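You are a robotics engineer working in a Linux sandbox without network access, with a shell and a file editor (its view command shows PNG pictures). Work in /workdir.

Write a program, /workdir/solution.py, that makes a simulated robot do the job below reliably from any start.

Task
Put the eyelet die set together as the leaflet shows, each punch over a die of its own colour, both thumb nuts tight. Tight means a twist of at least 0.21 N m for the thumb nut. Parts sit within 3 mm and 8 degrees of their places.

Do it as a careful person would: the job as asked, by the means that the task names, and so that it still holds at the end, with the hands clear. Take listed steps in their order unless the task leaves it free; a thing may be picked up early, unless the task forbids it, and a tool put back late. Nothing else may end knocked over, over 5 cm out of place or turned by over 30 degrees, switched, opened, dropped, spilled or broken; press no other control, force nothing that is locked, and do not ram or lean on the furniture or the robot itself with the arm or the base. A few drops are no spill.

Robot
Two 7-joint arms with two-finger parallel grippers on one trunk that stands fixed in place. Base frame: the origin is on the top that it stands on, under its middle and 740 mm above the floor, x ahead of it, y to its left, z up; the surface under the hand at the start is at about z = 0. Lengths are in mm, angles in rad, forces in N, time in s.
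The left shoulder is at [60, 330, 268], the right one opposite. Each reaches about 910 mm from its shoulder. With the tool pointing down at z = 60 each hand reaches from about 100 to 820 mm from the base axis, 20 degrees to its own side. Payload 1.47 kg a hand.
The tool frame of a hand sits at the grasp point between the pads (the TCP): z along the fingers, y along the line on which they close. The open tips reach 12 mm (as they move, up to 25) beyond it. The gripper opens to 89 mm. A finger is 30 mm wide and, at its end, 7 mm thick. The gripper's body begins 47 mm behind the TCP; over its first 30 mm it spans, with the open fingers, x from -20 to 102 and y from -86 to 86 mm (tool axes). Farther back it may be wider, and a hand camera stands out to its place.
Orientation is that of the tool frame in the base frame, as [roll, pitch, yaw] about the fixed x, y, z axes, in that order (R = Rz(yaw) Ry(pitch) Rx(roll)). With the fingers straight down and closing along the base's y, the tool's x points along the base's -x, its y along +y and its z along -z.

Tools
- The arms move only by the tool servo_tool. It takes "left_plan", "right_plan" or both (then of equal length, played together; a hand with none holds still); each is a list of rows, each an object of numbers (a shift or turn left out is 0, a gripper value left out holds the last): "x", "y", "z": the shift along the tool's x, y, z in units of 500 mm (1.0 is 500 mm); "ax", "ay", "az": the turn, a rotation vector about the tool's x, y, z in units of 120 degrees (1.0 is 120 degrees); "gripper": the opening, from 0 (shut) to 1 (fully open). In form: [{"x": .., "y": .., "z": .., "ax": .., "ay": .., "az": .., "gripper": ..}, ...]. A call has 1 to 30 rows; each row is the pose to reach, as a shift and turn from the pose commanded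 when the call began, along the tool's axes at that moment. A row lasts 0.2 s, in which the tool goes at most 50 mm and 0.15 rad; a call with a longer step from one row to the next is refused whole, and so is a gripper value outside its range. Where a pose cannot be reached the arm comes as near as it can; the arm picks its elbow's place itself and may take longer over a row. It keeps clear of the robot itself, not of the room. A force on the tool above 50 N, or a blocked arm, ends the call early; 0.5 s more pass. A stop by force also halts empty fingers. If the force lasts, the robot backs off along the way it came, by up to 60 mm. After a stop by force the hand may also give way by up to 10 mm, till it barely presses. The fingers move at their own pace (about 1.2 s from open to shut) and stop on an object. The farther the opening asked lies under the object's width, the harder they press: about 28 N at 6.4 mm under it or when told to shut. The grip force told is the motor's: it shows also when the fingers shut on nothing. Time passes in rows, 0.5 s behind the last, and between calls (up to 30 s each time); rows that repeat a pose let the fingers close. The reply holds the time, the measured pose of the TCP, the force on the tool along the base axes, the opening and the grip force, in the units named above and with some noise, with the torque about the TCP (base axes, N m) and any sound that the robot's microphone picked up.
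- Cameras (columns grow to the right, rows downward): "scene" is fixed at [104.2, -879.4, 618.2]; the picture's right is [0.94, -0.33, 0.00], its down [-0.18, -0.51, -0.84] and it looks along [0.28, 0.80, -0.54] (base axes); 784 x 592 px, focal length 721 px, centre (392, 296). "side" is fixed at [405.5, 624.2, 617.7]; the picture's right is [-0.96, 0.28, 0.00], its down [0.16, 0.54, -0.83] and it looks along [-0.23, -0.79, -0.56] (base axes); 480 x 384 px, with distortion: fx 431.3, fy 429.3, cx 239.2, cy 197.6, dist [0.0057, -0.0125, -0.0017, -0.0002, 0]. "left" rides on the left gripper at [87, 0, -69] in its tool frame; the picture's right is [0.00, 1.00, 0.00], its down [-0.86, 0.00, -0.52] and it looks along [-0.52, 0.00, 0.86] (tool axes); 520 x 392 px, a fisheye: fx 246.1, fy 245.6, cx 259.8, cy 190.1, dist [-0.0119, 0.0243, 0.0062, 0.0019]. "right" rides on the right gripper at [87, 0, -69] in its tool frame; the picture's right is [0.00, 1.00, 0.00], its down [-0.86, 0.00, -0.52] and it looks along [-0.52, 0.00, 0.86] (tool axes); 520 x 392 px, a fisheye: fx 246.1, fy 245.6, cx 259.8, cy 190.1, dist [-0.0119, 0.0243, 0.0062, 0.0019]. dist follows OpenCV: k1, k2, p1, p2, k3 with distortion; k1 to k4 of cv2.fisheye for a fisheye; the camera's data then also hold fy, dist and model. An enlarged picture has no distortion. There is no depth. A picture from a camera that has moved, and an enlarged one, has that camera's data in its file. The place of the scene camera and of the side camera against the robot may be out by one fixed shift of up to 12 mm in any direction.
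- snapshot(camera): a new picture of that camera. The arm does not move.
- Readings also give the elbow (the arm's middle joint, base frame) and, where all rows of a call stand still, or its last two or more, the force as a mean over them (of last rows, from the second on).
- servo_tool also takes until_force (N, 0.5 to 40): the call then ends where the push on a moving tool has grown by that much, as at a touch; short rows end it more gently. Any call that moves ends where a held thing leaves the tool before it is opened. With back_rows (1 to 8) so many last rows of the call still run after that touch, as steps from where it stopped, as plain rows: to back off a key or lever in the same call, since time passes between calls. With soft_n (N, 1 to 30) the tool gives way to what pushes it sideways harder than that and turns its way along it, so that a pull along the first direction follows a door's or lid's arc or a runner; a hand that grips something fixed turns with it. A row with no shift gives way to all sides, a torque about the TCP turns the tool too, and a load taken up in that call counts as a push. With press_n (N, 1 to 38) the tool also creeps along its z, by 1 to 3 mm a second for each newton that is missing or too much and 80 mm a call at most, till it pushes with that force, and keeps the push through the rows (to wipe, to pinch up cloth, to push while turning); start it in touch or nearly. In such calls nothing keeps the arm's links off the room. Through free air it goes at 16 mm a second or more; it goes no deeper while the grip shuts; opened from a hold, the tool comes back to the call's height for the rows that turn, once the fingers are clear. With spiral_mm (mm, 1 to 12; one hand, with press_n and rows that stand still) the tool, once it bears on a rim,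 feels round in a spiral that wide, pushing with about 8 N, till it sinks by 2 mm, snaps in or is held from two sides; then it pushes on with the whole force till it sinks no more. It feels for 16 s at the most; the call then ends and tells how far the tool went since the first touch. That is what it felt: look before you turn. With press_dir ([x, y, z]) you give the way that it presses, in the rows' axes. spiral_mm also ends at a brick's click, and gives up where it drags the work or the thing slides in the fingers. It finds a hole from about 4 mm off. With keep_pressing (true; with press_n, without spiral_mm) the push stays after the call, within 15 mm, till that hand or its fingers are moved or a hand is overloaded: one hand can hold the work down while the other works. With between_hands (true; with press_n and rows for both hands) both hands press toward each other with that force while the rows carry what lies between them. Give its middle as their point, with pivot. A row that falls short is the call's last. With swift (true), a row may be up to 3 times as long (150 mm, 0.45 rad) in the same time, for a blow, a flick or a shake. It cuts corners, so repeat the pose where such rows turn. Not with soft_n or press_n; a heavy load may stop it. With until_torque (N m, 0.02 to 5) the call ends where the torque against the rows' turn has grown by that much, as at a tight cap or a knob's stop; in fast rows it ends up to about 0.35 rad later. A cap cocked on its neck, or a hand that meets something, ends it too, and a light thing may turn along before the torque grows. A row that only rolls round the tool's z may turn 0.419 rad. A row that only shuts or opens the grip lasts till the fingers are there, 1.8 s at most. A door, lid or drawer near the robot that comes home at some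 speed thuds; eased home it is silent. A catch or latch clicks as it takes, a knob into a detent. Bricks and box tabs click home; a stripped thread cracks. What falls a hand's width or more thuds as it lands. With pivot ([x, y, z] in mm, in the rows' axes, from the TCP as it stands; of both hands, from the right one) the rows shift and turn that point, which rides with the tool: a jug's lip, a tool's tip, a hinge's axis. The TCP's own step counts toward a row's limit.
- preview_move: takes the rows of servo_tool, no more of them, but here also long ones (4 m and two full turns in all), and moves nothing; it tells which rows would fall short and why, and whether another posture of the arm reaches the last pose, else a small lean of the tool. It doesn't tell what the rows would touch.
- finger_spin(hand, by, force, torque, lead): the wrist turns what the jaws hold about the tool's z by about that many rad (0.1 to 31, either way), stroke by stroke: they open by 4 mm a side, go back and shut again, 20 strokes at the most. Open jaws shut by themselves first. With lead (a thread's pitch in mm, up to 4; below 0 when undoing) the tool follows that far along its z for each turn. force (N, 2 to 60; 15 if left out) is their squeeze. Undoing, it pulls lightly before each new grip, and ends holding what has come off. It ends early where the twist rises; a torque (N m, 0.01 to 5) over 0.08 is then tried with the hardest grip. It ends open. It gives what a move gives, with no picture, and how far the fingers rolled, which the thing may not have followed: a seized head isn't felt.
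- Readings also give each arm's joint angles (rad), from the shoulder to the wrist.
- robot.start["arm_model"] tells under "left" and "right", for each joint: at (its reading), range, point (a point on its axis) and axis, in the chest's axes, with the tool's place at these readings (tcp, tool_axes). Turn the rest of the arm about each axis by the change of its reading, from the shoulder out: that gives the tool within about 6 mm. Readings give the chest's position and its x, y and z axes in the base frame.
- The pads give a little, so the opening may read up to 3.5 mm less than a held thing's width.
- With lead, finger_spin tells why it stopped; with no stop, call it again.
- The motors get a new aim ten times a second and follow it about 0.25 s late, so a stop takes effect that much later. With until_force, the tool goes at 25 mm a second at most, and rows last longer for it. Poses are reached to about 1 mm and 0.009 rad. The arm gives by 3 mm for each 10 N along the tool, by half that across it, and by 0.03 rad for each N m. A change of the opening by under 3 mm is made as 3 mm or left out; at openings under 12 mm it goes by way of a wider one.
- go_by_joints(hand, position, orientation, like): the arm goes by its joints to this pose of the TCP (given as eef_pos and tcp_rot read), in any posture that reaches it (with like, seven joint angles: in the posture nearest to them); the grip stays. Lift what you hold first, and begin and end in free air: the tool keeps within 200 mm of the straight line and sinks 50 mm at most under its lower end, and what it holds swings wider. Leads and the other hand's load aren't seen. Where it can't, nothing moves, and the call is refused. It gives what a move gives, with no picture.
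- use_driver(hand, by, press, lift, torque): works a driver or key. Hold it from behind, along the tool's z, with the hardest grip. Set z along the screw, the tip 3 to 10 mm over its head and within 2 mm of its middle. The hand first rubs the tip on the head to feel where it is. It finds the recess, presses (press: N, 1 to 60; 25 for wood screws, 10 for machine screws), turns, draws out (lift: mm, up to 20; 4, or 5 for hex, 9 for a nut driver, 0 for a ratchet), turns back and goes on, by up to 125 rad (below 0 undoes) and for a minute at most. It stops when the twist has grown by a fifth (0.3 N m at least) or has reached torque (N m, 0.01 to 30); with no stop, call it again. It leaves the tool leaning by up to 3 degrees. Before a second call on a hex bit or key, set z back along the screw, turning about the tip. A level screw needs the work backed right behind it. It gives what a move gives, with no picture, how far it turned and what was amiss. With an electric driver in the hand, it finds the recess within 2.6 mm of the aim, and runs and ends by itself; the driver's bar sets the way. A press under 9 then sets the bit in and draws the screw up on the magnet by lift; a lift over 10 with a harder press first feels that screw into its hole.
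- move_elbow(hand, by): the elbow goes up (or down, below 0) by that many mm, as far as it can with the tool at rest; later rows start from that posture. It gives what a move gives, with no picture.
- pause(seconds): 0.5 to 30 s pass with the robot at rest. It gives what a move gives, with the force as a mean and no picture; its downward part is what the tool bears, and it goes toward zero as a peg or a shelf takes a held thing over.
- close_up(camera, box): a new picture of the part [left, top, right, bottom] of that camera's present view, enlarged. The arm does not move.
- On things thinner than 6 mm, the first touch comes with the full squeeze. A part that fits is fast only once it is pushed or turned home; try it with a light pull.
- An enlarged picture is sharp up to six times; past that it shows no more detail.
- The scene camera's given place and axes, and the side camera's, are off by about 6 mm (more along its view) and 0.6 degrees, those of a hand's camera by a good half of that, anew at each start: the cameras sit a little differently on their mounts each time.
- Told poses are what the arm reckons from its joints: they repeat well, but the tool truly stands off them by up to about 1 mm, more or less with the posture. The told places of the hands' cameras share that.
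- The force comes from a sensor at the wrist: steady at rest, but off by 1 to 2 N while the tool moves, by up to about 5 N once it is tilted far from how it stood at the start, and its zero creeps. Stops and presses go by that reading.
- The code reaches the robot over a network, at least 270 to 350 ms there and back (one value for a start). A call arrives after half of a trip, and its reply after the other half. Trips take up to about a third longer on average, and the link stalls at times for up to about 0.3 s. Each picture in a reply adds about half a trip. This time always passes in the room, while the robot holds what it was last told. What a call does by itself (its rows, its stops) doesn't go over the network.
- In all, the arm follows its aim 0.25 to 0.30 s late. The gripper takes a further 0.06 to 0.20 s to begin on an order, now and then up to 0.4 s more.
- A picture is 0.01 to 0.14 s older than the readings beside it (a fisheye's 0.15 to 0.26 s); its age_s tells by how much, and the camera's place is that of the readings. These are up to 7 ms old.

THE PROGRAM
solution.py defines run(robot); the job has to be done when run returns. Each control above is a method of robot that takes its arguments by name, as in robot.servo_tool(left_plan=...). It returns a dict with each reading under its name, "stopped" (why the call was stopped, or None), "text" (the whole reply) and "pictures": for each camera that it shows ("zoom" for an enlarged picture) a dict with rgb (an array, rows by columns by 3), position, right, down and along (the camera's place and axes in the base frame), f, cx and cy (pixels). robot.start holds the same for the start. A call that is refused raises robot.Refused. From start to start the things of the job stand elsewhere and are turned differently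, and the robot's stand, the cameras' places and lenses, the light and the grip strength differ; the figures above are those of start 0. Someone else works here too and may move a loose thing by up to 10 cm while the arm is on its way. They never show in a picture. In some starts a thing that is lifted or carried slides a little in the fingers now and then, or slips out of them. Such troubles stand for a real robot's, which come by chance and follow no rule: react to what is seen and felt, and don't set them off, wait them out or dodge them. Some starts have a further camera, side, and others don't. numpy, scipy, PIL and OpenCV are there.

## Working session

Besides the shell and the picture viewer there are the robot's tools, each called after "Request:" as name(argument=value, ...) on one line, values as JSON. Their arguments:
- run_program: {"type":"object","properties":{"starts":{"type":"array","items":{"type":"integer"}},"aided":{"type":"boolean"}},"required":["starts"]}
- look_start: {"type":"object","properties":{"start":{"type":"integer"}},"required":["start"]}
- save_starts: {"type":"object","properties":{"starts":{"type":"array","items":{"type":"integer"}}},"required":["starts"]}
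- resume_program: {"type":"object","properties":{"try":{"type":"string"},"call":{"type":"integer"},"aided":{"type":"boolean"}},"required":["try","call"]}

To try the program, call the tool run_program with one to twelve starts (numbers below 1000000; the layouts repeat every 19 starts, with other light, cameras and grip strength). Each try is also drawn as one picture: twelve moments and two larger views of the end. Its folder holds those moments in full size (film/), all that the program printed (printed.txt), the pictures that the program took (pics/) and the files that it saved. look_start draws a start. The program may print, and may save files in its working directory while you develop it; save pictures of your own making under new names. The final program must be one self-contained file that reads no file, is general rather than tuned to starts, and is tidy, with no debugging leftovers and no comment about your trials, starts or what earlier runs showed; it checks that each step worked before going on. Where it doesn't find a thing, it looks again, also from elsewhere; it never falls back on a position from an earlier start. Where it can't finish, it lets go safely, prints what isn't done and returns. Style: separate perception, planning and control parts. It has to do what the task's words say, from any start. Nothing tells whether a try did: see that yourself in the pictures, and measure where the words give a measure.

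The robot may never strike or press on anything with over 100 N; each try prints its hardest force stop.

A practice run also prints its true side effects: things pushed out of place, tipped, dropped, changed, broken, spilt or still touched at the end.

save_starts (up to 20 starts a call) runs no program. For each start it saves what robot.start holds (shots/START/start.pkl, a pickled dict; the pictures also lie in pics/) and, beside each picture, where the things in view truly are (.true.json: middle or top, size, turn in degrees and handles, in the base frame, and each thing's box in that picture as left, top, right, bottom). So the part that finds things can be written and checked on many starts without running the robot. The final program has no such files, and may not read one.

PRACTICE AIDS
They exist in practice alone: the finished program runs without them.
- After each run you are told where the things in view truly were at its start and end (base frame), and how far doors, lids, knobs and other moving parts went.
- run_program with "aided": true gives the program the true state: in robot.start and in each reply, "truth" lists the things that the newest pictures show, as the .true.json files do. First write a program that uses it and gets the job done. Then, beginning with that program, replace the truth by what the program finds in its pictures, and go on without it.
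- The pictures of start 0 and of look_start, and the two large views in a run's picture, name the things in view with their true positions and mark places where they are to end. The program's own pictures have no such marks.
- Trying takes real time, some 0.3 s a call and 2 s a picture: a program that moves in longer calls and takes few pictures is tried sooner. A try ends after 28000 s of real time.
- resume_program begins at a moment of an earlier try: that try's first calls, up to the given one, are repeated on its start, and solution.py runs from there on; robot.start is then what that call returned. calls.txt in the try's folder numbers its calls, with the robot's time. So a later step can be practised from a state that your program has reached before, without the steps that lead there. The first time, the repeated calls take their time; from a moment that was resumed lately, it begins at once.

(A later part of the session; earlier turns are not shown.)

```bash
cd /workdir; wc -l src/*.py dev/*.py; cat src/00_head.py src/10_geometry.py src/20_shapes.py src/25_robot_model.py
```

```text
    22 src/00_head.py
   160 src/10_geometry.py
   279 src/20_shapes.py
    62 src/25_robot_model.py
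   125 src/30_view.py
    75 src/31_fit.py
   181 src/32_search.py
   176 src/33_find.py
   185 src/34_bench.py
    54 src/40_kinematics.py
   151 src/41_routes.py
   299 src/42_grasps.py
   138 src/50_arm.py
   269 src/51_skills.py
   145 src/60_job.py
   226 dev/base4.py
   264 dev/base4b.py
    20 dev/build.py
    10 dev/calls.py
    61 dev/data.py
     8 dev/ed.py
    31 dev/exp0.py
    26 dev/fake.py
    48 dev/kin0.py
    63 dev/lib0.py
    32 dev/main_close.py
   118 dev/main_dev.py
    40 dev/main_survey.py
    79 dev/meas.py
    19 dev/mont.py
    18 dev/rec.py
     4 dev/smoke.py
    17 dev/t_blend.py
    12 dev/t_calib.py
    23 dev/t_close.py
    18 dev/t_col.py
    53 dev/t_dims.py
    15 dev/t_large.py
    11 dev/t_mosaic.py
    32 dev/t_plan.py
    24 dev/t_small.py
    19 dev/t_why.py
    13 dev/tr.py
    52 dev/trace.py
     7 dev/v_close.py
  3684 total
"""Put the eyelet die set together as its leaflet shows.

The hand cameras survey the bench, and every thing is found by laying a model of its edges over
several pictures.  Each part is then looked at closely, taken with a grasp that is clear of its
neighbours both where it lies and where it goes, set in under a light force guard and checked.
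A part that cannot go straight in is first laid down in a better way, and one that is lost is
looked for again.

Sections: geometry, models, perception, planning, control, the job.
Lengths are in mm, angles in rad and forces in N; poses are 4 x 4 matrices in the base frame.
"""

import contextlib
import functools
import itertools
from dataclasses import dataclass, field, replace

import cv2
import numpy as np
from scipy import ndimage
from scipy.spatial.transform import Rotation


# ======================================================================================
# Geometry
# ======================================================================================

X, Y, Z = np.eye(3)


def norm(vectors):
    return np.linalg.norm(vectors, axis=-1)


def unit(vectors):
    vectors = np.asarray(vectors, float)
    return vectors / np.maximum(norm(vectors), 1e-9)[..., None]


def dot(a, b):
    return np.sum(a * b, axis=-1)


def pose(rotation=np.eye(3), position=(0.0, 0.0, 0.0)):
    """One pose, or a stack of poses."""
    rotation, position = np.asarray(rotation, float), np.asarray(position, float)
    result = np.zeros(np.broadcast_shapes(rotation.shape[:-2], position.shape[:-1]) + (4, 4))
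    result[..., :3, :3], result[..., :3, 3], result[..., 3, 3] = rotation, position, 1.0
    return result


def shift(x=0.0, y=0.0, z=0.0):
    return pose(position=np.stack(np.broadcast_arrays(x, y, z), -1))


def turn(axis, angle):
    vectors = np.asarray(axis, float) * np.asarray(angle, float)[..., None]
    matrices = Rotation.from_rotvec(vectors.reshape(-1, 3)).as_matrix()
    return pose(matrices.reshape(vectors.shape[:-1] + (3, 3)))


def inverse(frame):
    back = np.swapaxes(frame[..., :3, :3], -1, -2)
    return pose(back, -(back @ frame[..., :3, 3:])[..., 0])


def rotate(frame, vectors):
    return np.asarray(vectors) @ np.swapaxes(frame[..., :3, :3], -1, -2)


def apply(frame, points):
    offset = frame[..., None, :3, 3] if frame.ndim > 2 else frame[:3, 3]
    return rotate(frame, points) + offset


def rotation_vector(frame):
    vectors = Rotation.from_matrix(frame[..., :3, :3].reshape(-1, 3, 3)).as_rotvec()
    return vectors.reshape(frame.shape[:-2] + (3,))


def from_twist(twist):
    """The pose made of a shift twist[:3] and a rotation vector twist[3:]."""
    return pose(Rotation.from_rotvec(twist[3:]).as_matrix(), twist[:3])


def differ(frame, others, distance, angle):
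    """Whether the poses are further apart than the distance or the angle."""
    change = inverse(frame) @ others
    return (norm(change[..., :3, 3]) > distance) | (norm(rotation_vector(change)) > angle)


def frame_along(axis, toward, position=(0.0, 0.0, 0.0)):
    """Poses whose z is the axis and whose x points as nearly as it can the given way."""
    axis, toward = np.broadcast_arrays(unit(axis), np.asarray(toward, float) + [1e-6, 2e-6, 0.0])
    across = unit(np.cross(axis, toward))
    return pose(np.stack([np.cross(across, axis), across, axis], -1), position)


def direction(tilt, heading):
    tilt, heading = np.broadcast_arrays(tilt, heading)
    level = np.sin(tilt)
    return np.stack([level * np.cos(heading), level * np.sin(heading), np.cos(tilt)], -1)


def circle_angles(count):
    return np.arange(count) * (2 * np.pi / count)


def grid(*axes):
    return np.stack(np.meshgrid(*axes, indexing="ij"), -1).reshape(-1, len(axes)).astype(float)


@dataclass
class Solid:
    """A box, or a cylinder about z when the radius is given.  A floor is meant to be neared."""

    frame: np.ndarray
    half: np.ndarray
    radius: float = 0.0
    floor: bool = False

    def moved(self, frame):
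        return Solid(frame @ self.frame, self.half, self.radius, self.floor)

    def distance(self, points):
        local = (points - self.frame[:3, 3]) @ self.frame[:3, :3]
        x, y, z = (np.abs(local[..., i]) - self.half[i] for i in range(3))
        side = np.hypot(np.maximum(x, 0), np.maximum(y, 0)) + np.minimum(np.maximum(x, y), 0)
        side -= self.radius
        return np.hypot(np.maximum(side, 0), np.maximum(z, 0)) + np.minimum(np.maximum(side, z), 0)

    def corners(self):
        rim = direction(np.pi / 2, circle_angles(16)) * self.radius if self.radius else np.zeros(3)
        ends = grid([-1, 1], [-1, 1], [-1, 1]) * self.half
        return apply(self.frame, np.unique((ends[:, None] + rim).reshape(-1, 3), axis=0))

    def hides(self, eye, points, margin):
        """Whether the solid, grown by the margin, lies between the eye and each point."""
        sides = direction(np.pi / 2, circle_angles(16 if self.radius else 4))
        normals = np.vstack([sides, Z, -Z])
        reach = np.abs(normals) @ self.half + self.radius * norm(normals[:, :2]) + margin
        local = inverse(self.frame)
        start = apply(local, points) @ normals.T - reach
        slope = normals @ apply(local, eye) - reach - start
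        crossing = -start / np.where(np.abs(slope) < 1e-9, 1e-9, slope)
        enter = np.where(slope < -1e-9, crossing, 0).max(-1)
        leave = np.where(slope < -1e-9, 1, crossing).min(-1)
        return np.maximum(enter, 0) < np.minimum(leave, 1)


def box(x, y, z, floor=False):
    """A box from its (low, high) spans."""
    spans = np.array([x, y, z], float)
    return Solid(pose(position=spans.mean(1)), (spans[:, 1] - spans[:, 0]) / 2, floor=floor)


def cylinder(radius, z, x=0.0, y=0.0):
    return Solid(shift(x, y, (z[0] + z[1]) / 2), np.array([0, 0, (z[1] - z[0]) / 2]), radius)


def bar(start, end, radius):
    """A cylinder from one point to another."""
    start, end = np.asarray(start, float), np.asarray(end, float)
    frame = frame_along(end - start, [0.3, 0.5, 0.8], (start + end) / 2)
    return Solid(frame, np.array([0, 0, norm(end - start) / 2]), radius)


def near_solids(solids, point, distance):
    return [solid for solid in solids if solid.distance(point) < distance]


def square_around(point, half_width):
    return [(middle - half_width, middle + half_width) for middle in point[:2]]


def lies_within(point, area):
    return all(low <= value <= high for value, (low, high) in zip(point, area))


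def levelled(frame):
    """The pose set down flat on the table."""
    return frame_along(Z, frame[:3, 0], frame[:3, 3] * [1, 1, 0])
# ======================================================================================
# Models
# ======================================================================================

def rim(radius, z, x=0.0, y=0.0):
    """A level circle as rows of a point and the short piece of edge that it stands for."""
    count = int(np.clip(4 * radius, 12, 48))
    spokes = radius * direction(np.pi / 2, circle_angles(count))
    return np.hstack([spokes + [x, y, z], np.cross(Z, spokes) * 2 * np.pi / count])


def line(start, end, spacing):
    start, end = np.asarray(start, float), np.asarray(end, float)
    count = max(2, int(norm(end - start) / spacing))
    piece = (end - start) / count
    return np.hstack([start + np.outer(np.arange(count) + 0.5, piece), np.tile(piece, (count, 1))])


def top_edges(solid, spacing=4.0):
    corners = apply(solid.frame, solid.half * [[-1, -1, 1], [1, -1, 1], [1, 1, 1], [-1, 1, 1]])
    return np.vstack([line(a, b, spacing) for a, b in zip(corners, np.roll(corners, 1, 0))])


def hidden(solids, eye, points, margin):
    result = np.zeros(len(points), bool)
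    for solid in solids:
        result |= solid.hides(eye, points, margin)
    return result


@dataclass(eq=False)
class Shape:
    """A kind of thing: the solids that fill it, its edges, and points that show its colour.

    Mantles are upright cones (x, y, radius, z, radius, z), whose edges depend on the view.
    Holes are (x, y, radius, z of the floor).  Round parts have a profile of (radius, z) corners.
    A part is gripped across its grip width, somewhere within the heights of its grip span.
    """

    name: str
    colour: str
    solids: list
    edges: np.ndarray
    core: np.ndarray
    mantles: list = field(default_factory=list)
    holes: list = field(default_factory=list)
    profile: np.ndarray = None
    grip_width: float = 0.0
    grip_span: tuple = (0.0, 0.0)

    def hull(self):
        return np.vstack([solid.corners() for solid in self.solids])

    def skin(self):
        """Points all over a part."""
        if not self.is_round:
            spans = zip(self.hull.min(0), self.hull.max(0), (17, 3, 2))
            return grid(*(np.linspace(*span) for span in spans))
        rings = np.vstack([np.linspace(a, b, int(abs(b[1] - a[1]) / 7) + 2)
                           for a, b in zip(self.profile, self.profile[1:])])
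        return np.vstack([radius * direction(np.pi / 2, circle_angles(2 * int(radius / 2 + 2)))
                          + z * Z for radius, z in np.unique(rings, axis=0)])

    def height(self):
        return self.hull[:, 2].max()

    @property
    def middle(self):
        return Z * self.height / 2

    def reach(self):
        return norm(self.hull - self.middle).max()

    @property
    def is_round(self):
        return self.profile is not None

    @property
    def has_equal_ends(self):
        return self.is_round and len(self.profile) == 2

    def outline(self, eye):
        """The edges that an eye at this place in the shape's frame can see."""
        edges = [self.edges]
        for x, y, low_radius, low, high_radius, high in self.mantles:
            away = eye[:2] - [x, y]
            radius = low_radius + (high_radius - low_radius) * (eye[2] - low) / (high - low)
            if abs(radius) < norm(away):
                spread = np.arccos(radius / norm(away)) * np.array([-1, 1])
                for side in direction(np.pi / 2, np.arctan2(away[1], away[0]) + spread):
                    edges.append(line([x, y, low] + low_radius * side,
                                      [x, y, high] + high_radius * side,
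                                      1.5 if self.is_round else 5.0))
        edges = np.vstack(edges)
        return edges[~hidden(self.solids, eye, edges[:, :3], -0.45)]


@dataclass(eq=False)
class Thing:
    """A shape at a pose, with the share of its edges and of its colour that pictures showed.

    The evidence sums up, in mm of edge, what spoke for it less what spoke against it.
    """

    shape: Shape
    pose: np.ndarray
    match: float = 0.0
    tint: float = 0.0
    evidence: float = 0.0

    @property
    def centre(self):
        return apply(self.pose, self.shape.middle)

    @property
    def solids(self):
        return [solid.moved(self.pose) for solid in self.shape.solids]


def solids_of(things):
    return [solid for thing in things for solid in thing.solids]


def turned(name, colour, profile, rims, grip_span, bore=0.0):
    """A round part from the (radius, z) corners of its outside and its visible (radius, z) rims."""
    profile = np.array(profile, float)
    sides = [(a, b) for a, b in zip(profile, profile[1:]) if b[1] > a[1]]
    solids = [cylinder((a[0] + b[0]) / 2, (a[1], b[1])) for a, b in sides]
    edges = np.vstack([rim(*circle) for circle in rims])
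    core = np.vstack([rim((min(a[0], b[0]) + (bore or 0.2 * a[0])) / 2, z)[::3, :3] for a, b in sides
                      if b[1] - a[1] > 8 for z in np.arange(a[1] + 3, b[1] - 1, 5)])
    mantles = [(0, 0, *a, *b) for a, b in sides if b[1] - a[1] > 3]
    return Shape(name, colour, solids, edges, core, mantles, profile=profile,
                 grip_width=2 * profile[:, 0].max(), grip_span=grip_span)


def sleeve(name, colour, radius, bore, height):
    return turned(name, colour, [(radius, 0), (radius, height)],
                  grid([radius, bore], [0, height]), (0, height), bore)


def plate(name, colour, length, width, height, holes):
    """A flat part with (x, y, radius) holes."""
    body = box((-length / 2, length / 2), (-width / 2, width / 2), (0, height))
    core = grid(np.linspace(-0.45, 0.45, 14) * length, np.array([-0.3, 0.0, 0.3]) * width, [height])
    for x, y, radius in holes:
        core = core[norm(core[:, :2] - [x, y]) > radius + 2]
    edges = np.vstack([top_edges(body)] + [rim(radius, height, x, y) for x, y, radius in holes])
    return Shape(name, colour, [body], edges, core, grip_width=width, grip_span=(0, height))


def board(name, length, width, rails, holes=()):
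    """A wooden board with rails given by their spans, and (x, y, radius, z) holes in the rails."""
    solids = [box((-length / 2, length / 2), (-width / 2, width / 2), (0, 9), floor=True)]
    solids += [box(*spans, floor=True) for spans in rails]
    edges = [top_edges(solid) for solid in solids] + [rim(r, z, x, y) for x, y, r, z in holes]
    core = grid(np.linspace(-0.46, 0.46, 7) * length, np.linspace(-0.46, 0.46, 7) * width, [9])
    return Shape(name, "wood", solids, np.vstack(edges), core,
                 holes=[(*hole[:3], 9) for hole in holes])


HOLES, POSTS, ROW = (-39, -13, 13, 39), (-75, 75), -2.5
PINS, PIN_ROW = (-34, 34), 32.5


def die_shoe():
    shoe = plate("die shoe", "slate", 200, 95, 20, [(x, ROW, 6.3) for x in HOLES])
    for x in POSTS:
        shoe.solids += [cylinder(8, (20, 103), x, ROW), cylinder(4, (103, 120.5), x, ROW)]
        shoe.mantles += [(x, ROW, 8, 30, 8, 101), (x, ROW, 4, 106, 4, 119)]
        shoe.edges = np.vstack([shoe.edges, rim(3.2, 120.5, x, ROW)])
    for x in PINS:
        shoe.solids.append(cylinder(3, (20, 31), x, PIN_ROW))
        shoe.edges = np.vstack([shoe.edges, rim(2.6, 31, x, PIN_ROW)])
    return shoe


def heel_board():
    """The board with the heels, where the things of the job next door begin."""
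    rails = [((x - 16, x + 16), (-80, 80), (9, 20)) for x in (-46, 46)]
    shape = board("heel board", 178, 178, rails)
    for x, y in grid([-46, 46], [-46, 46]):
        shape.solids.append(box((x - 28, x + 28), (y - 32, y + 32), (18, 28)))
        shape.edges = np.vstack([shape.edges, rim(2.8, 26, x, y - 14), rim(2.8, 26, x, y + 14)])
        shape.core = shape.core[np.abs(shape.core[:, :2] - [x, y]).max(1) > 29]
    return shape


def leaflet(width=425.0, length=312.0):
    """A leaflet on its stand, leaning back along x from its lower edge."""
    face = turn(Y, -np.pi / 3)
    sheet = box((0, length), (-width / 2, width / 2), (-3, 1.5)).moved(face)
    stand = box((8, 200), (-width / 2, width / 2), (0, 3))
    core = grid([6], np.linspace(-0.48, 0.48, 16) * width, [1])
    return Shape("leaflet", "paper", [sheet, stand], top_edges(sheet, 8.0), apply(face, core))


DIE_BODY, DIE_RIMS = [(5.9, 0), (5.9, 10), (10, 10), (10, 22)], [(5.4, 0), (10, 10), (9.7, 22)]
PUNCH_HEAD, PUNCH_RIMS = [(4.95, 32), (9, 32), (9, 44)], [(9, 32), (8.7, 44)]
EYELET_DIE = turned("eyelet die", "silver", DIE_BODY + [(3.5, 22), (2, 26)],
                    DIE_RIMS + [(3.5, 22), (1.9, 26)], (10, 22))
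HOOK_DIE = turned("hook die", "gold", DIE_BODY + [(7.5, 22), (7.5, 24)],
                  DIE_RIMS + [(7.5, 24), (5, 24)], (10, 22))
EYELET_PUNCH = turned("eyelet punch", "silver", [(1, 0), (4.95, 7)] + PUNCH_HEAD,
                      PUNCH_RIMS, (32, 44))
HOOK_PUNCH = turned("hook punch", "gold", [(3.5, 0), (4.95, 1.8)] + PUNCH_HEAD,
                    PUNCH_RIMS + [(4, 0.5)], (32, 44))
SPRING = sleeve("spring", "red", 13.5, 8.6, 44)
COLLAR = sleeve("collar", "white", 13, 8.4, 10)
NUT = sleeve("thumb nut", "black", 14.75, 4.3, 15)
FENCE = plate("edge fence", "green", 110, 14, 16, [(x, 0, 3.5) for x in PINS])
STRIKER = plate("striker plate", "black", 190, 42, 8, [(x, 0, 8.7) for x in POSTS])
HOLDER = plate("punch holder", "blue", 190, 42, 14,
               [(x, 0, 8.3) for x in POSTS] + [(x, 0, 5.2) for x in HOLES[:3]])
SHOE, HEEL_BOARD, LEAFLET = die_shoe(), heel_board(), leaflet()
RACK = board("plate rack", 208, 188, [((x - 6, x + 6), (-88, 88), (9, 21)) for x in (-45, 45)])
TOOL_BOARD = board("tool board", 208, 188,
                   [((-96, -66), (-88, 88), (9, 19)), ((-43, -13), (-88, 88), (9, 33))],
                   [(x, y, radius, z) for x, radius, z in ((-81, 6.3, 19), (-28, 5.3, 33))
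                    for y in (-66, -22, 22, 66)])
PUNCHES, PLATES = (EYELET_PUNCH, HOOK_PUNCH), (HOLDER, STRIKER, FENCE)
ROUND_PARTS = (EYELET_DIE, HOOK_DIE, *PUNCHES, SPRING, COLLAR, NUT)


@dataclass(frozen=True)
class Seat:
    """Where a part belongs, in the shoe's frame.

    Its foot meets the hole or the post at the entry height.  It may be let go from any of the
    drops above its place, the first being the best.
    """

    shape: Shape
    place: tuple
    entry: float
    drops: tuple

    @property
    def pose(self):
        return shift(*self.place)

    @property
    def depth(self):
        return self.entry - self.place[2]


def row_of_seats(shapes, xs, y, z, entry, drops):
    return tuple(Seat(shape, (x, y, z), entry, drops) for shape, x in zip(shapes, xs))


STEPS = (
    row_of_seats([EYELET_DIE] * 2 + [HOOK_DIE] * 2, HOLES, ROW, 10, 20, (0.3, 2, 4, 5.5)),
    row_of_seats([FENCE], [0], PIN_ROW, 20, 31, (0.3, 3)),
    row_of_seats([SPRING] * 2, POSTS, ROW, 20, 120.5, (0.5, 8, 16, 26, 40)),
    row_of_seats([HOLDER], [0], ROW, 64, 120.5, (0.3, 3)),
    row_of_seats([EYELET_PUNCH] * 2 + [HOOK_PUNCH] * 2, HOLES, ROW, 46, 78, (0.5, 4, 8, 13, 18, 22)),
    row_of_seats([STRIKER], [0], ROW, 90, 120.5, (0.3, 3)),
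    row_of_seats([COLLAR] * 2, POSTS, ROW, 98, 120.5, (0.3, 3, 6)),
    row_of_seats([NUT] * 2, POSTS, ROW, 114.5, 120.5, (-2,)),
)
SEATS = tuple(itertools.chain(*STEPS))
TIGHT_NUT_HEIGHT, THREAD_PITCH = 107.0, 1.25


@functools.lru_cache(maxsize=None)
def assembled(seats):
    """The shoe with parts in these seats, as one shape."""
    shape = replace(SHOE, solids=list(SHOE.solids), mantles=list(SHOE.mantles))
    for seat in seats:
        x, y, z = seat.place
        shape.solids += Thing(seat.shape, seat.pose).solids
        shape.edges = np.vstack([shape.edges, seat.shape.edges + [x, y, z, 0, 0, 0]])
        shape.mantles += [tuple(np.add(mantle, [x, y, 0, z, 0, z])) for mantle in seat.shape.mantles]
    shape.core = shape.core[~hidden(shape.solids[1:], 5000 * Z, shape.core, 2.0)]
    return shape
CAMERA = shift(87, 0, -69) @ turn(Y, -0.543) @ turn(Z, np.pi / 2)
FULL_GAP = 88.0
PAD_HALF_WIDTH, PAD_LENGTH = 16.0, 41.0


def tip_reach(gap):
    """How far the finger tips stand beyond the grasp point; the fingers swing on 55 mm links."""
    return np.sqrt(55.0 ** 2 - (gap / 2 - 9) ** 2) - 30


def finger_solids(gap):
    tip, face = tip_reach(gap), gap / 2
    solids = []
    for side in (-1, 1):
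        pad, back = np.sort(side * (face + np.array([[0, 6.5], [6.5, 17]])))
        solids.append(box((-PAD_HALF_WIDTH, PAD_HALF_WIDTH), pad, (tip - PAD_LENGTH, tip)))
        solids.append(box((-9, 9), back, (tip - 55, tip - 8)))
    return solids


def hand_spheres(gap):
    """Rows of x, y, z and radius that cover the gripper and its camera in the tool frame."""
    tip, face = tip_reach(gap), gap / 2
    joint = np.array([0, face + 10.5, tip - 47.5])
    knuckle = [0, np.interp(gap, [0, 27, 45, 88], [47, 61, 68, 81]),
               np.interp(gap, [0, 27, 45, 88], [-45, -51, -56, -75])]
    inner_link = np.linspace(joint, [0, 15, -60], 3)[:, None] + np.outer([-9, 0, 9], X)
    mirrored = [
        (grid([-16, -8, 0, 8, 16], [face, face + 6.5], [tip]), 0.0),
        (grid(np.linspace(-13, 13, 5), [face + 3.25], tip - np.r_[3.25, 10, 18, 27, 37]), 3.25),
        (grid([-4, 4], [face + 9.5], tip - np.arange(12, 45, 8)), 4.5),
        (inner_link.reshape(-1, 3), 7.0),
        (np.linspace(joint, knuckle, 4)[1:], 8.5),
        (np.linspace(knuckle, [0, 45, -92], 3)[1:], 10.0),
        (grid([-11, 3, 17], [8, 25, 42], [-59]), 12.5),
        (grid([1], [0.1, 24], [-84, -108]), 32.0),
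        (grid([0], [16], [-132, -156]), 38.0),
        (grid([-48], [9], [-91, -103, -115]), 12.0),
        (np.array([[81, 7, -80], [95, 7, -75], [105, 7, -90], [91, 7, -97]]), 9.0),
    ]
    central = [
        (np.linspace([38, 0, -128], [80, 0, -96], 4), 15.0),
        (grid([0], [0], [-180, -210, -240]), 45.0),
        (np.array([[0, -42, -175]]), 17.0),
    ]
    parts = mirrored + [(points * [1, -1, 1], radius) for points, radius in mirrored] + central
    spheres = np.vstack([np.c_[points, np.full(len(points), radius)] for points, radius in parts])
    spheres[:, 3] += 0.03 * np.clip(-20 - spheres[:, 2], 0, 200)
    return spheres


TABLE = box((-60, 900), (-1200, 1200), (-100, 0), floor=True)
WALL = box((830, 900), (-1200, 1200), (0, 1000))
MAST = [cylinder(48, (0, 100)), box((-115, 80), (-26, 26), (95, 124)),
        bar((15, 0, 120), (-60, 0, 700), 26)]
TRUNK = MAST + [cylinder(radius, z, 60, y) for y in (-330, 330)
                for radius, z in ((66, (0, 14)), (52, (0, 330)))]
SHOULDERS = [cylinder(radius, z, 60, y) for y in (-330, 330)
             for radius, z in ((85, (190, 350)), (112, (300, 620)))]
BACKDROP = box((0, 200), (-900, 900), (0, 312)).moved(shift(x=490) @ turn(Y, np.pi / 6))
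HEADROOM = box((-60, 900), (-1200, 1200), (-100, 110), floor=True)
TRAVEL_HEIGHT = 132.0
```

```bash
cd /workdir; cat src/50_arm.py src/51_skills.py
```

```text
# ======================================================================================
# Control
# ======================================================================================

class Setback(Exception):
    """A step did not go as planned; the job takes a new look and tries again."""


class OutOfReach(Setback):
    """The arm has not got to where it was to go, but it has met nothing."""


def thinned(start, tools, step, step_angle):
    """The indices of as few of the finely spaced poses as keep each step within the limits."""
    kept, last = [], start
    for index, following in enumerate(tools[1:]):
        if differ(last, following, step, step_angle):
            kept.append(index)
            last = tools[index]
    return kept + [len(tools) - 1]


class Arm:
    """One arm with its gripper and its camera."""

    STEP, STEP_ANGLE, ROWS = 45.0, 0.14, 30
    SHIFT_UNIT, TURN_UNIT, GAP_UNIT = 500.0, 2 * np.pi / 3, 88.7
    TOUCH = 6.0

    def __init__(self, robot, side):
        self.robot, self.side = robot, side
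        self.kinematics, self.camera = Kinematics(robot.start, side), Camera()
        outward = np.sign(self.kinematics.shoulder[1])
        self.park = frame_along(-Z, [1, outward, 0], (270, 750 * outward, 310))
        self.grip, self.troubles = None, []
        self.read(robot.start)

    @property
    def body(self):
        return self.grip.body if self.grip else hand_body(min(round(self.gap), FULL_GAP))

    @property
    def holds(self):
        return self.grip is not None and abs(self.gap - self.grip.width) < 3.5

    def read(self, reply):
        def value(name):
            return np.array(reply[f"{self.side}_{name}"], float)

        rotation = Rotation.from_euler("xyz", value("tcp_rot")).as_matrix()
        self.pose, self.joints = pose(rotation, value("eef_pos")), value("joint angles")
        self.force, self.moment = value("ft_force"), value("moment")
        self.gap = float(value("finger_gap"))
        return reply["stopped"]

    def send(self, rows, gap=None, **options):
        """One call of the servo.  Returns whether a guard among the options ended it."""
        if gap is not None:
            rows[0]["gripper"] = min(gap / self.GAP_UNIT, 1.0)
        stopped = self.read(self.robot.servo_tool(**{f"{self.side}_plan": rows}, **options))
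        if stopped and not (options and "asked" in stopped):
            raise Setback(stopped)
        return bool(stopped)

    def play(self, tools, **options):
        """One row for each pose.  Returns whether a guard ended the motion."""
        for first in range(0, len(tools), self.ROWS):
            changes = inverse(self.pose) @ np.stack(tools[first:first + self.ROWS])
            twists = np.hstack([changes[:, :3, 3] / self.SHIFT_UNIT,
                                rotation_vector(changes) / self.TURN_UNIT])
            rows = [dict(zip(("x", "y", "z", "ax", "ay", "az"), row)) for row in twists.tolist()]
            if self.send(rows, **options):
                return True
            self.arrive(tools[first + len(rows) - 1])
        return False

    def arrive(self, goal):
        """Wait for an arm that lags behind."""
        for _ in range(3):
            if differ(self.pose, goal, 2, 0.015):
                self.send([{"x": 0.0}])
        if differ(self.pose, goal, 6, 0.05):
            self.troubles.append(goal)
            raise OutOfReach("the arm fell short")

    def move(self, *targets, step=STEP, **options):
        """Go in straight lines through the targets."""
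        return self.play([tool for start, end in zip((self.pose,) + targets, targets)
                          for tool in between(start, end, step, self.STEP_ANGLE)], **options)

    def feel(self, target, step=5.0):
        """Go slowly toward the target; returns whether the hand met something on the way."""
        return self.move(target, step=step, until_force=self.TOUCH)

    def roll(self, angle, step, **options):
        """Turn about the fingers' axis; returns whether a guard ended the turn."""
        angles = np.linspace(0, angle, int(abs(angle) / step) + 2)[1:]
        return self.send([{"az": a / self.TURN_UNIT} for a in angles.tolist()], **options)

    def set_gap(self, gap):
        self.send([{"x": 0.0}], gap=gap)

    def follow(self, route):
        """Go along a planned route; an empty hand with much room makes large turns by joints."""
        turning = np.abs(route.postures[-1] - self.joints)[[2, 6]] > (0.4, 1.2)
        if turning.any() and not self.grip and route.clearance > 50 and len(route.postures) == 1:
            if self.swing(route.tools[-1], route.postures[-1]):
                self.move(route.tools[-1])
                return
        tools = route.tools
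        while len(tools):
            stops = thinned(self.pose, tools, self.STEP - 5, self.STEP_ANGLE - 0.01)[:self.ROWS - 4]
            self.move(*tools[stops])
            tools = tools[stops[-1] + 1:]

    def swing(self, tool, posture):
        """Go to the pose by the joints; returns whether the robot would."""
        angles = Rotation.from_matrix(tool[:3, :3]).as_euler("xyz")
        try:
            stopped = self.read(self.robot.go_by_joints(
                hand=self.side, position=tool[:3, 3].tolist(), orientation=angles.tolist(),
                like=posture.tolist()))
        except self.robot.Refused:
            return False
        if stopped:
            raise Setback(stopped)
        return True

    def view(self, target, half_width):
        """An enlarged picture of the space around the target."""
        lens = self.robot.start["pictures"][self.side]
        sight = apply(inverse(self.pose @ CAMERA), target)
        angle = np.arctan2(norm(sight[:2]), sight[2])
        middle = np.array([lens["cx"], lens["cy"]]) + lens["f"] * angle * unit(sight[:2])
        half = lens["f"] * min(np.arctan2(half_width, norm(sight)), 0.65)
        middle = np.clip(middle, half, np.array(lens["rgb"].shape[1::-1]) - half)
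        reply = self.robot.close_up(camera=self.side, box=[*(middle - half), *(middle + half)])
        return View(reply["pictures"]["zoom"], self.pose, self.camera, norm(sight))
class Worker:
    """The robot at the bench, with one arm at work and the other parked."""

    NUDGES = ((1.2, 0), (-1.2, 0), (0, 1), (0, -1), (2.4, 0), (-2.4, 0), (3.6, 0), (-3.6, 0))
    SNUG, TIGHT, MOST_TURNING = 0.12, 0.27, 60.0

    def __init__(self, robot):
        self.arms = [Arm(robot, side) for side in ("right", "left")]
        self.arm, self.bench = self.arms[0], Bench()
        self.way_back, self.disturbed = [], []

    # Getting about

    def go(self, goal):
        route = plan_route(self.arm, goal, self.arm.body, self.bench.obstacles())
        if route is None:
            self.arm.troubles.append(goal)
            raise OutOfReach("there is no clear way for the arm")
        self.arm.follow(route)

    def park(self, arm):
        if norm(arm.pose[:3, 3] - arm.park[:3, 3]) > 20:
            self.arm = arm
            self.go(arm.park)

    def use(self, arm):
        for other in self.arms:
            if other is not arm:
                self.park(other)
        self.arm = arm

    def descend(self, way):
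        """Feel along a way, from its end at travel height down to its first pose."""
        for above, below in zip(way[:0:-1], way[-2::-1]):
            self.way_back.insert(0, above)
            if self.arm.feel(below):
                self.arm.troubles.append(way[0])
                self.disturbed.append(way[0][:3, 3])
                raise Setback("the hand met something on its way down")

    def withdraw(self):
        """Go back up to travel height the way the hand came, gently at first."""
        arm = self.arm
        way, self.way_back = self.way_back[:-1], []
        if way:
            arm.move(*way, step=10)
        top = arm.body.lifted(arm.pose)
        rise = top[2, 3] - arm.pose[2, 3]
        if rise > 5:
            heights = np.cumsum([3, 5, 7, 10, 15] + [20] * 10)
            arm.play(list(shift(z=np.r_[heights[heights < rise], rise]) @ arm.pose))

    def recover(self):
        """Come back to an empty hand at travel height, and look over what has been disturbed."""
        arm = self.arm
        if arm.grip:
            arm.set_gap(0)
            if not arm.holds:
                self.disturbed.append(arm.pose[:3, 3])
                arm.grip = None
        self.withdraw()
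        if arm.grip:
            self.put_down()
        while self.disturbed:
            self.look_around(self.disturbed.pop())

    # Looking

    def look(self, target, distance, half_width, count, varied=False):
        """Views of the target from up to so many directions."""
        arm, views = self.arm, []
        solids = self.bench.obstacles()
        for tool in plan_looks(arm, target, distance, count, solids, arm.body, varied):
            with contextlib.suppress(OutOfReach):
                self.go(tool)
                views.append(arm.view(target, half_width))
        return views

    def look_closely(self, target, half_width, count):
        views = self.look(target, max(240, 2.3 * half_width), half_width, count)
        if len(views) < 2:
            raise Setback("the place cannot be seen well")
        return views

    def sweep(self, targets, count=1):
        """Wide views of all the targets on the table that the arm can get a look at."""
        return [view for x, y in targets for view in self.look(np.r_[x, y, 0.0], 380, 165, count)]

    def look_around(self, point):
        """Find anew what lies within a hand's length of the point."""
        point = np.r_[np.clip(point[0], 130, 520), point[1], 10]
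        views = self.sweep(point[:2] + 60 * np.array([[1, 1], [1, -1], [-1, -1], [-1, 1]]))
        if views:
            self.bench.update(views, point, 170, 1.0)

    def sight_die_set(self, seat):
        """The die set as the camera shows it from where the hand is."""
        arm, bench = self.arm, self.bench
        in_the_way = fingers_at(arm.pose, arm.gap)
        if arm.grip:
            in_the_way += Thing(arm.grip.shape, arm.pose @ arm.grip.held).solids
        view = arm.view(apply(bench.shoe, np.multiply(seat.place, [0.5, 0.5, 1])), 115)
        found = fit_die_set(bench.die_set, [view], in_the_way)
        if found.match < 0.3:
            self.withdraw()
            views = self.look(bench.die_set.centre, 400, 200, 2)
            if views:
                bench.find_die_set(views, square_around(bench.die_set.centre, 130))
            raise Setback("the die set is not where it was")
        bench.shoe = levelled(found.pose)
        return found.pose

    def sight_held_part(self, just_gripped=False):
        """Measure how the part sits between the fingers."""
        arm, grip = self.arm, self.arm.grip
        if not arm.holds:
            raise Setback(f"the {grip.shape.name} is not in the hand")
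        part = Thing(grip.shape, arm.pose @ grip.held)
        view = arm.view(part.centre, grip.shape.reach + 16)
        around = near_solids(self.bench.obstacles(), part.centre, 120)
        found = fit_in_hand(part, view, around + fingers_at(arm.pose, grip.width), just_gripped)
        if found.match > 0.35 and found.evidence > 10:
            arm.grip = replace(grip, held=inverse(arm.pose) @ found.pose)

    def check_seat(self, seat):
        """Make sure that the part is down in its seat; one that is not counts as loose again."""
        bench = self.bench
        expected = Thing(seat.shape, bench.shoe @ seat.pose)
        views = self.look_closely(expected.centre, max(85, seat.shape.reach + 20), 2)
        die_set = fit_die_set(bench.die_set, views, expected.solids)
        part, error = fit_at_seat(die_set, seat, views)
        if part.match > 0.3 and error < 2.5:
            bench.shoe, bench.filled = levelled(die_set.pose), bench.filled + (seat,)
            return
        if is_convincing(part):
            bench.parts.append(part)
        else:
            self.disturbed.append(expected.centre)
        raise Setback(f"the {seat.shape.name} is not down in its seat")

    # Handling

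    def pick(self, part, transfer):
        arm, grip, visit = self.arm, transfer.grip, transfer.pick
        arm.set_gap(visit.gap)
        self.go(visit.hover)
        occluders = self.bench.obstacles(without=part) + fingers_at(arm.pose, arm.gap)
        seen = refine(part, [arm.view(part.centre, part.shape.reach + 30)], [1, 1, 0, 0, 0, 0],
                      occluders, COARSE_TO_FINE[2:-1])
        if seen.match < 0.2 and seen.evidence < -8:
            self.disturbed.append(part.centre)
            raise Setback(f"the {part.shape.name} has been moved")
        correction = (seen.centre - part.centre) * (seen.match > 0.4)
        self.descend([shift(*correction) @ tool for tool in visit.way])
        arm.set_gap(0)
        if abs(arm.gap - grip.width) > 3:
            arm.set_gap(visit.gap)
            arm.troubles.append(visit.tool)
            self.disturbed.append(part.centre)
            raise Setback(f"the fingers did not close on the {part.shape.name}")
        arm.grip = grip
        self.bench.forget(part)
        self.sight_held_part(just_gripped=True)
        self.withdraw()

    def let_go(self, gap):
        self.arm.grip = None
        self.arm.set_gap(gap)
        self.withdraw()

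    def put_down(self, rest=None):
        """Leave the held part on the table."""
        arm, shape = self.arm, self.arm.grip.shape
        self.sight_held_part()
        rest, visit = plan_lay_down(arm, rest, self.bench.obstacles())
        self.go(visit.hover)
        if not arm.feel(shift(z=12) @ visit.tool):
            arm.feel(visit.tool, step=2.5)
        self.bench.parts.append(Thing(shape, rest, match=1.0, evidence=500.0))
        self.let_go(visit.gap)

    def hover_over(self, seat):
        """Hold the part high above its seat; returns the visit planned and the seat's pose."""
        arm, place = self.arm, None
        for _ in range(4):
            solids, goals = self.bench.obstacles(), seat_goals(seat, self.bench.shoe)
            if seat.shape is NUT:
                start, _ = plan_stroke(arm, arm.grip, self.bench.shoe @ seat.pose, solids)
                goals = Goals.above(start[None], seat.drops)
            visit = best_visit(arm, arm.grip, goals, solids)
            if visit is None:
                break
            if place is not None and not differ(arm.pose, visit.hover, 20, 0.2):
                return visit, place
            self.go(visit.hover)
            self.sight_held_part()
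            place = self.sight_die_set(seat) @ seat.pose
        raise Setback(f"held like this, the {seat.shape.name} cannot go to its seat")

    def insert(self, seat, place, drop):
        """Lower the part into its seat, feeling for the opening if it meets the rim."""
        arm, offset, nudges = self.arm, np.zeros(3), list(self.NUDGES)
        upright, height = arm.pose, seat.depth + 4
        sideways = frame_along(Z, np.cross(arm.pose[:3, 1], Z))
        for _ in range(len(nudges) + 3):
            arm.move(tool_over(shift(*offset) @ place, height, upright, arm.grip), step=3)
            free = arm.force
            if not arm.feel(tool_over(shift(*offset) @ place, drop, upright, arm.grip), step=2.5):
                return
            reached = (inverse(place) @ arm.pose @ arm.grip.held)[2, 3]
            if reached < max(*seat.drops, 0) + 2:
                return
            push, height = arm.force - free, reached + 3
            if norm(push[:2]) > max(1.5, 0.3 * abs(push[2])):
                offset = offset + 0.6 * unit(push * [1, 1, 0])
            elif nudges:
                offset = rotate(sideways, [*nudges.pop(0), 0])
            arm.move(shift(z=3) @ arm.pose, step=3)
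        raise Setback(f"the {seat.shape.name} does not go in")

    def set_in(self, seat):
        """Take the held part to its seat and leave it there."""
        arm = self.arm
        visit, place = self.hover_over(seat)
        arm.move(tool_over(place, (inverse(place) @ arm.pose @ arm.grip.held)[2, 3], arm.pose,
                           arm.grip), step=10)
        if arm.feel(tool_over(place, seat.depth + 8, arm.pose, arm.grip)):
            raise Setback("the hand met something above the seat")
        self.sight_held_part()
        place = self.sight_die_set(seat) @ seat.pose
        self.insert(seat, place, visit.drop)
        if seat.shape is NUT:
            self.start_thread(place)
        self.let_go(visit.gap)

    def start_thread(self, place):
        """Give the nut that bears on its stud a first turn, about its own axis."""
        arm = self.arm
        _, angle = plan_stroke(arm, arm.grip, place, self.bench.obstacles())
        angles = np.arange(0.12, angle + 0.06, 0.12)
        places = arm.pose @ arm.grip.held @ turn(Z, -angles)
        places = shift(z=-THREAD_PITCH * angles / (2 * np.pi)) @ places
        arm.play(list(places @ inverse(arm.grip.held)), until_torque=self.SNUG)

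    def tighten(self, seat):
        """Turn the nut down, stroke by stroke, until the wrist feels that it is tight."""
        arm, grip, gap = self.arm, TURNING_GRIP, NUT.grip_width + 12
        start, angle = plan_stroke(arm, grip, self.bench.shoe @ seat.pose, self.bench.obstacles())
        if angle < 1:
            raise Setback("there is no room to turn the nut")
        arm.set_gap(gap)
        self.go(arm.body.lifted(start @ inverse(grip.held), TRAVEL_HEIGHT + 10))
        tool = tool_over(self.sight_die_set(seat) @ seat.pose, 0.0, arm.pose, grip)
        self.descend([tool, arm.pose])
        snug = False
        for _ in range(int(self.MOST_TURNING / angle) + 2):
            arm.set_gap(0)
            if abs(arm.gap - grip.width) > 3:
                break
            first = arm.joints[6]
            if snug and arm.roll(min(angle, 1.4), 0.05, until_torque=self.TIGHT):
                self.let_go(gap)
                return
            snug = snug or arm.roll(angle, 0.3, until_torque=self.SNUG)
            arm.set_gap(gap)
            arm.roll(-abs(arm.joints[6] - first), 0.4)
            arm.move(tool)
        self.let_go(gap)
        raise Setback("the nut does not come tight")
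```

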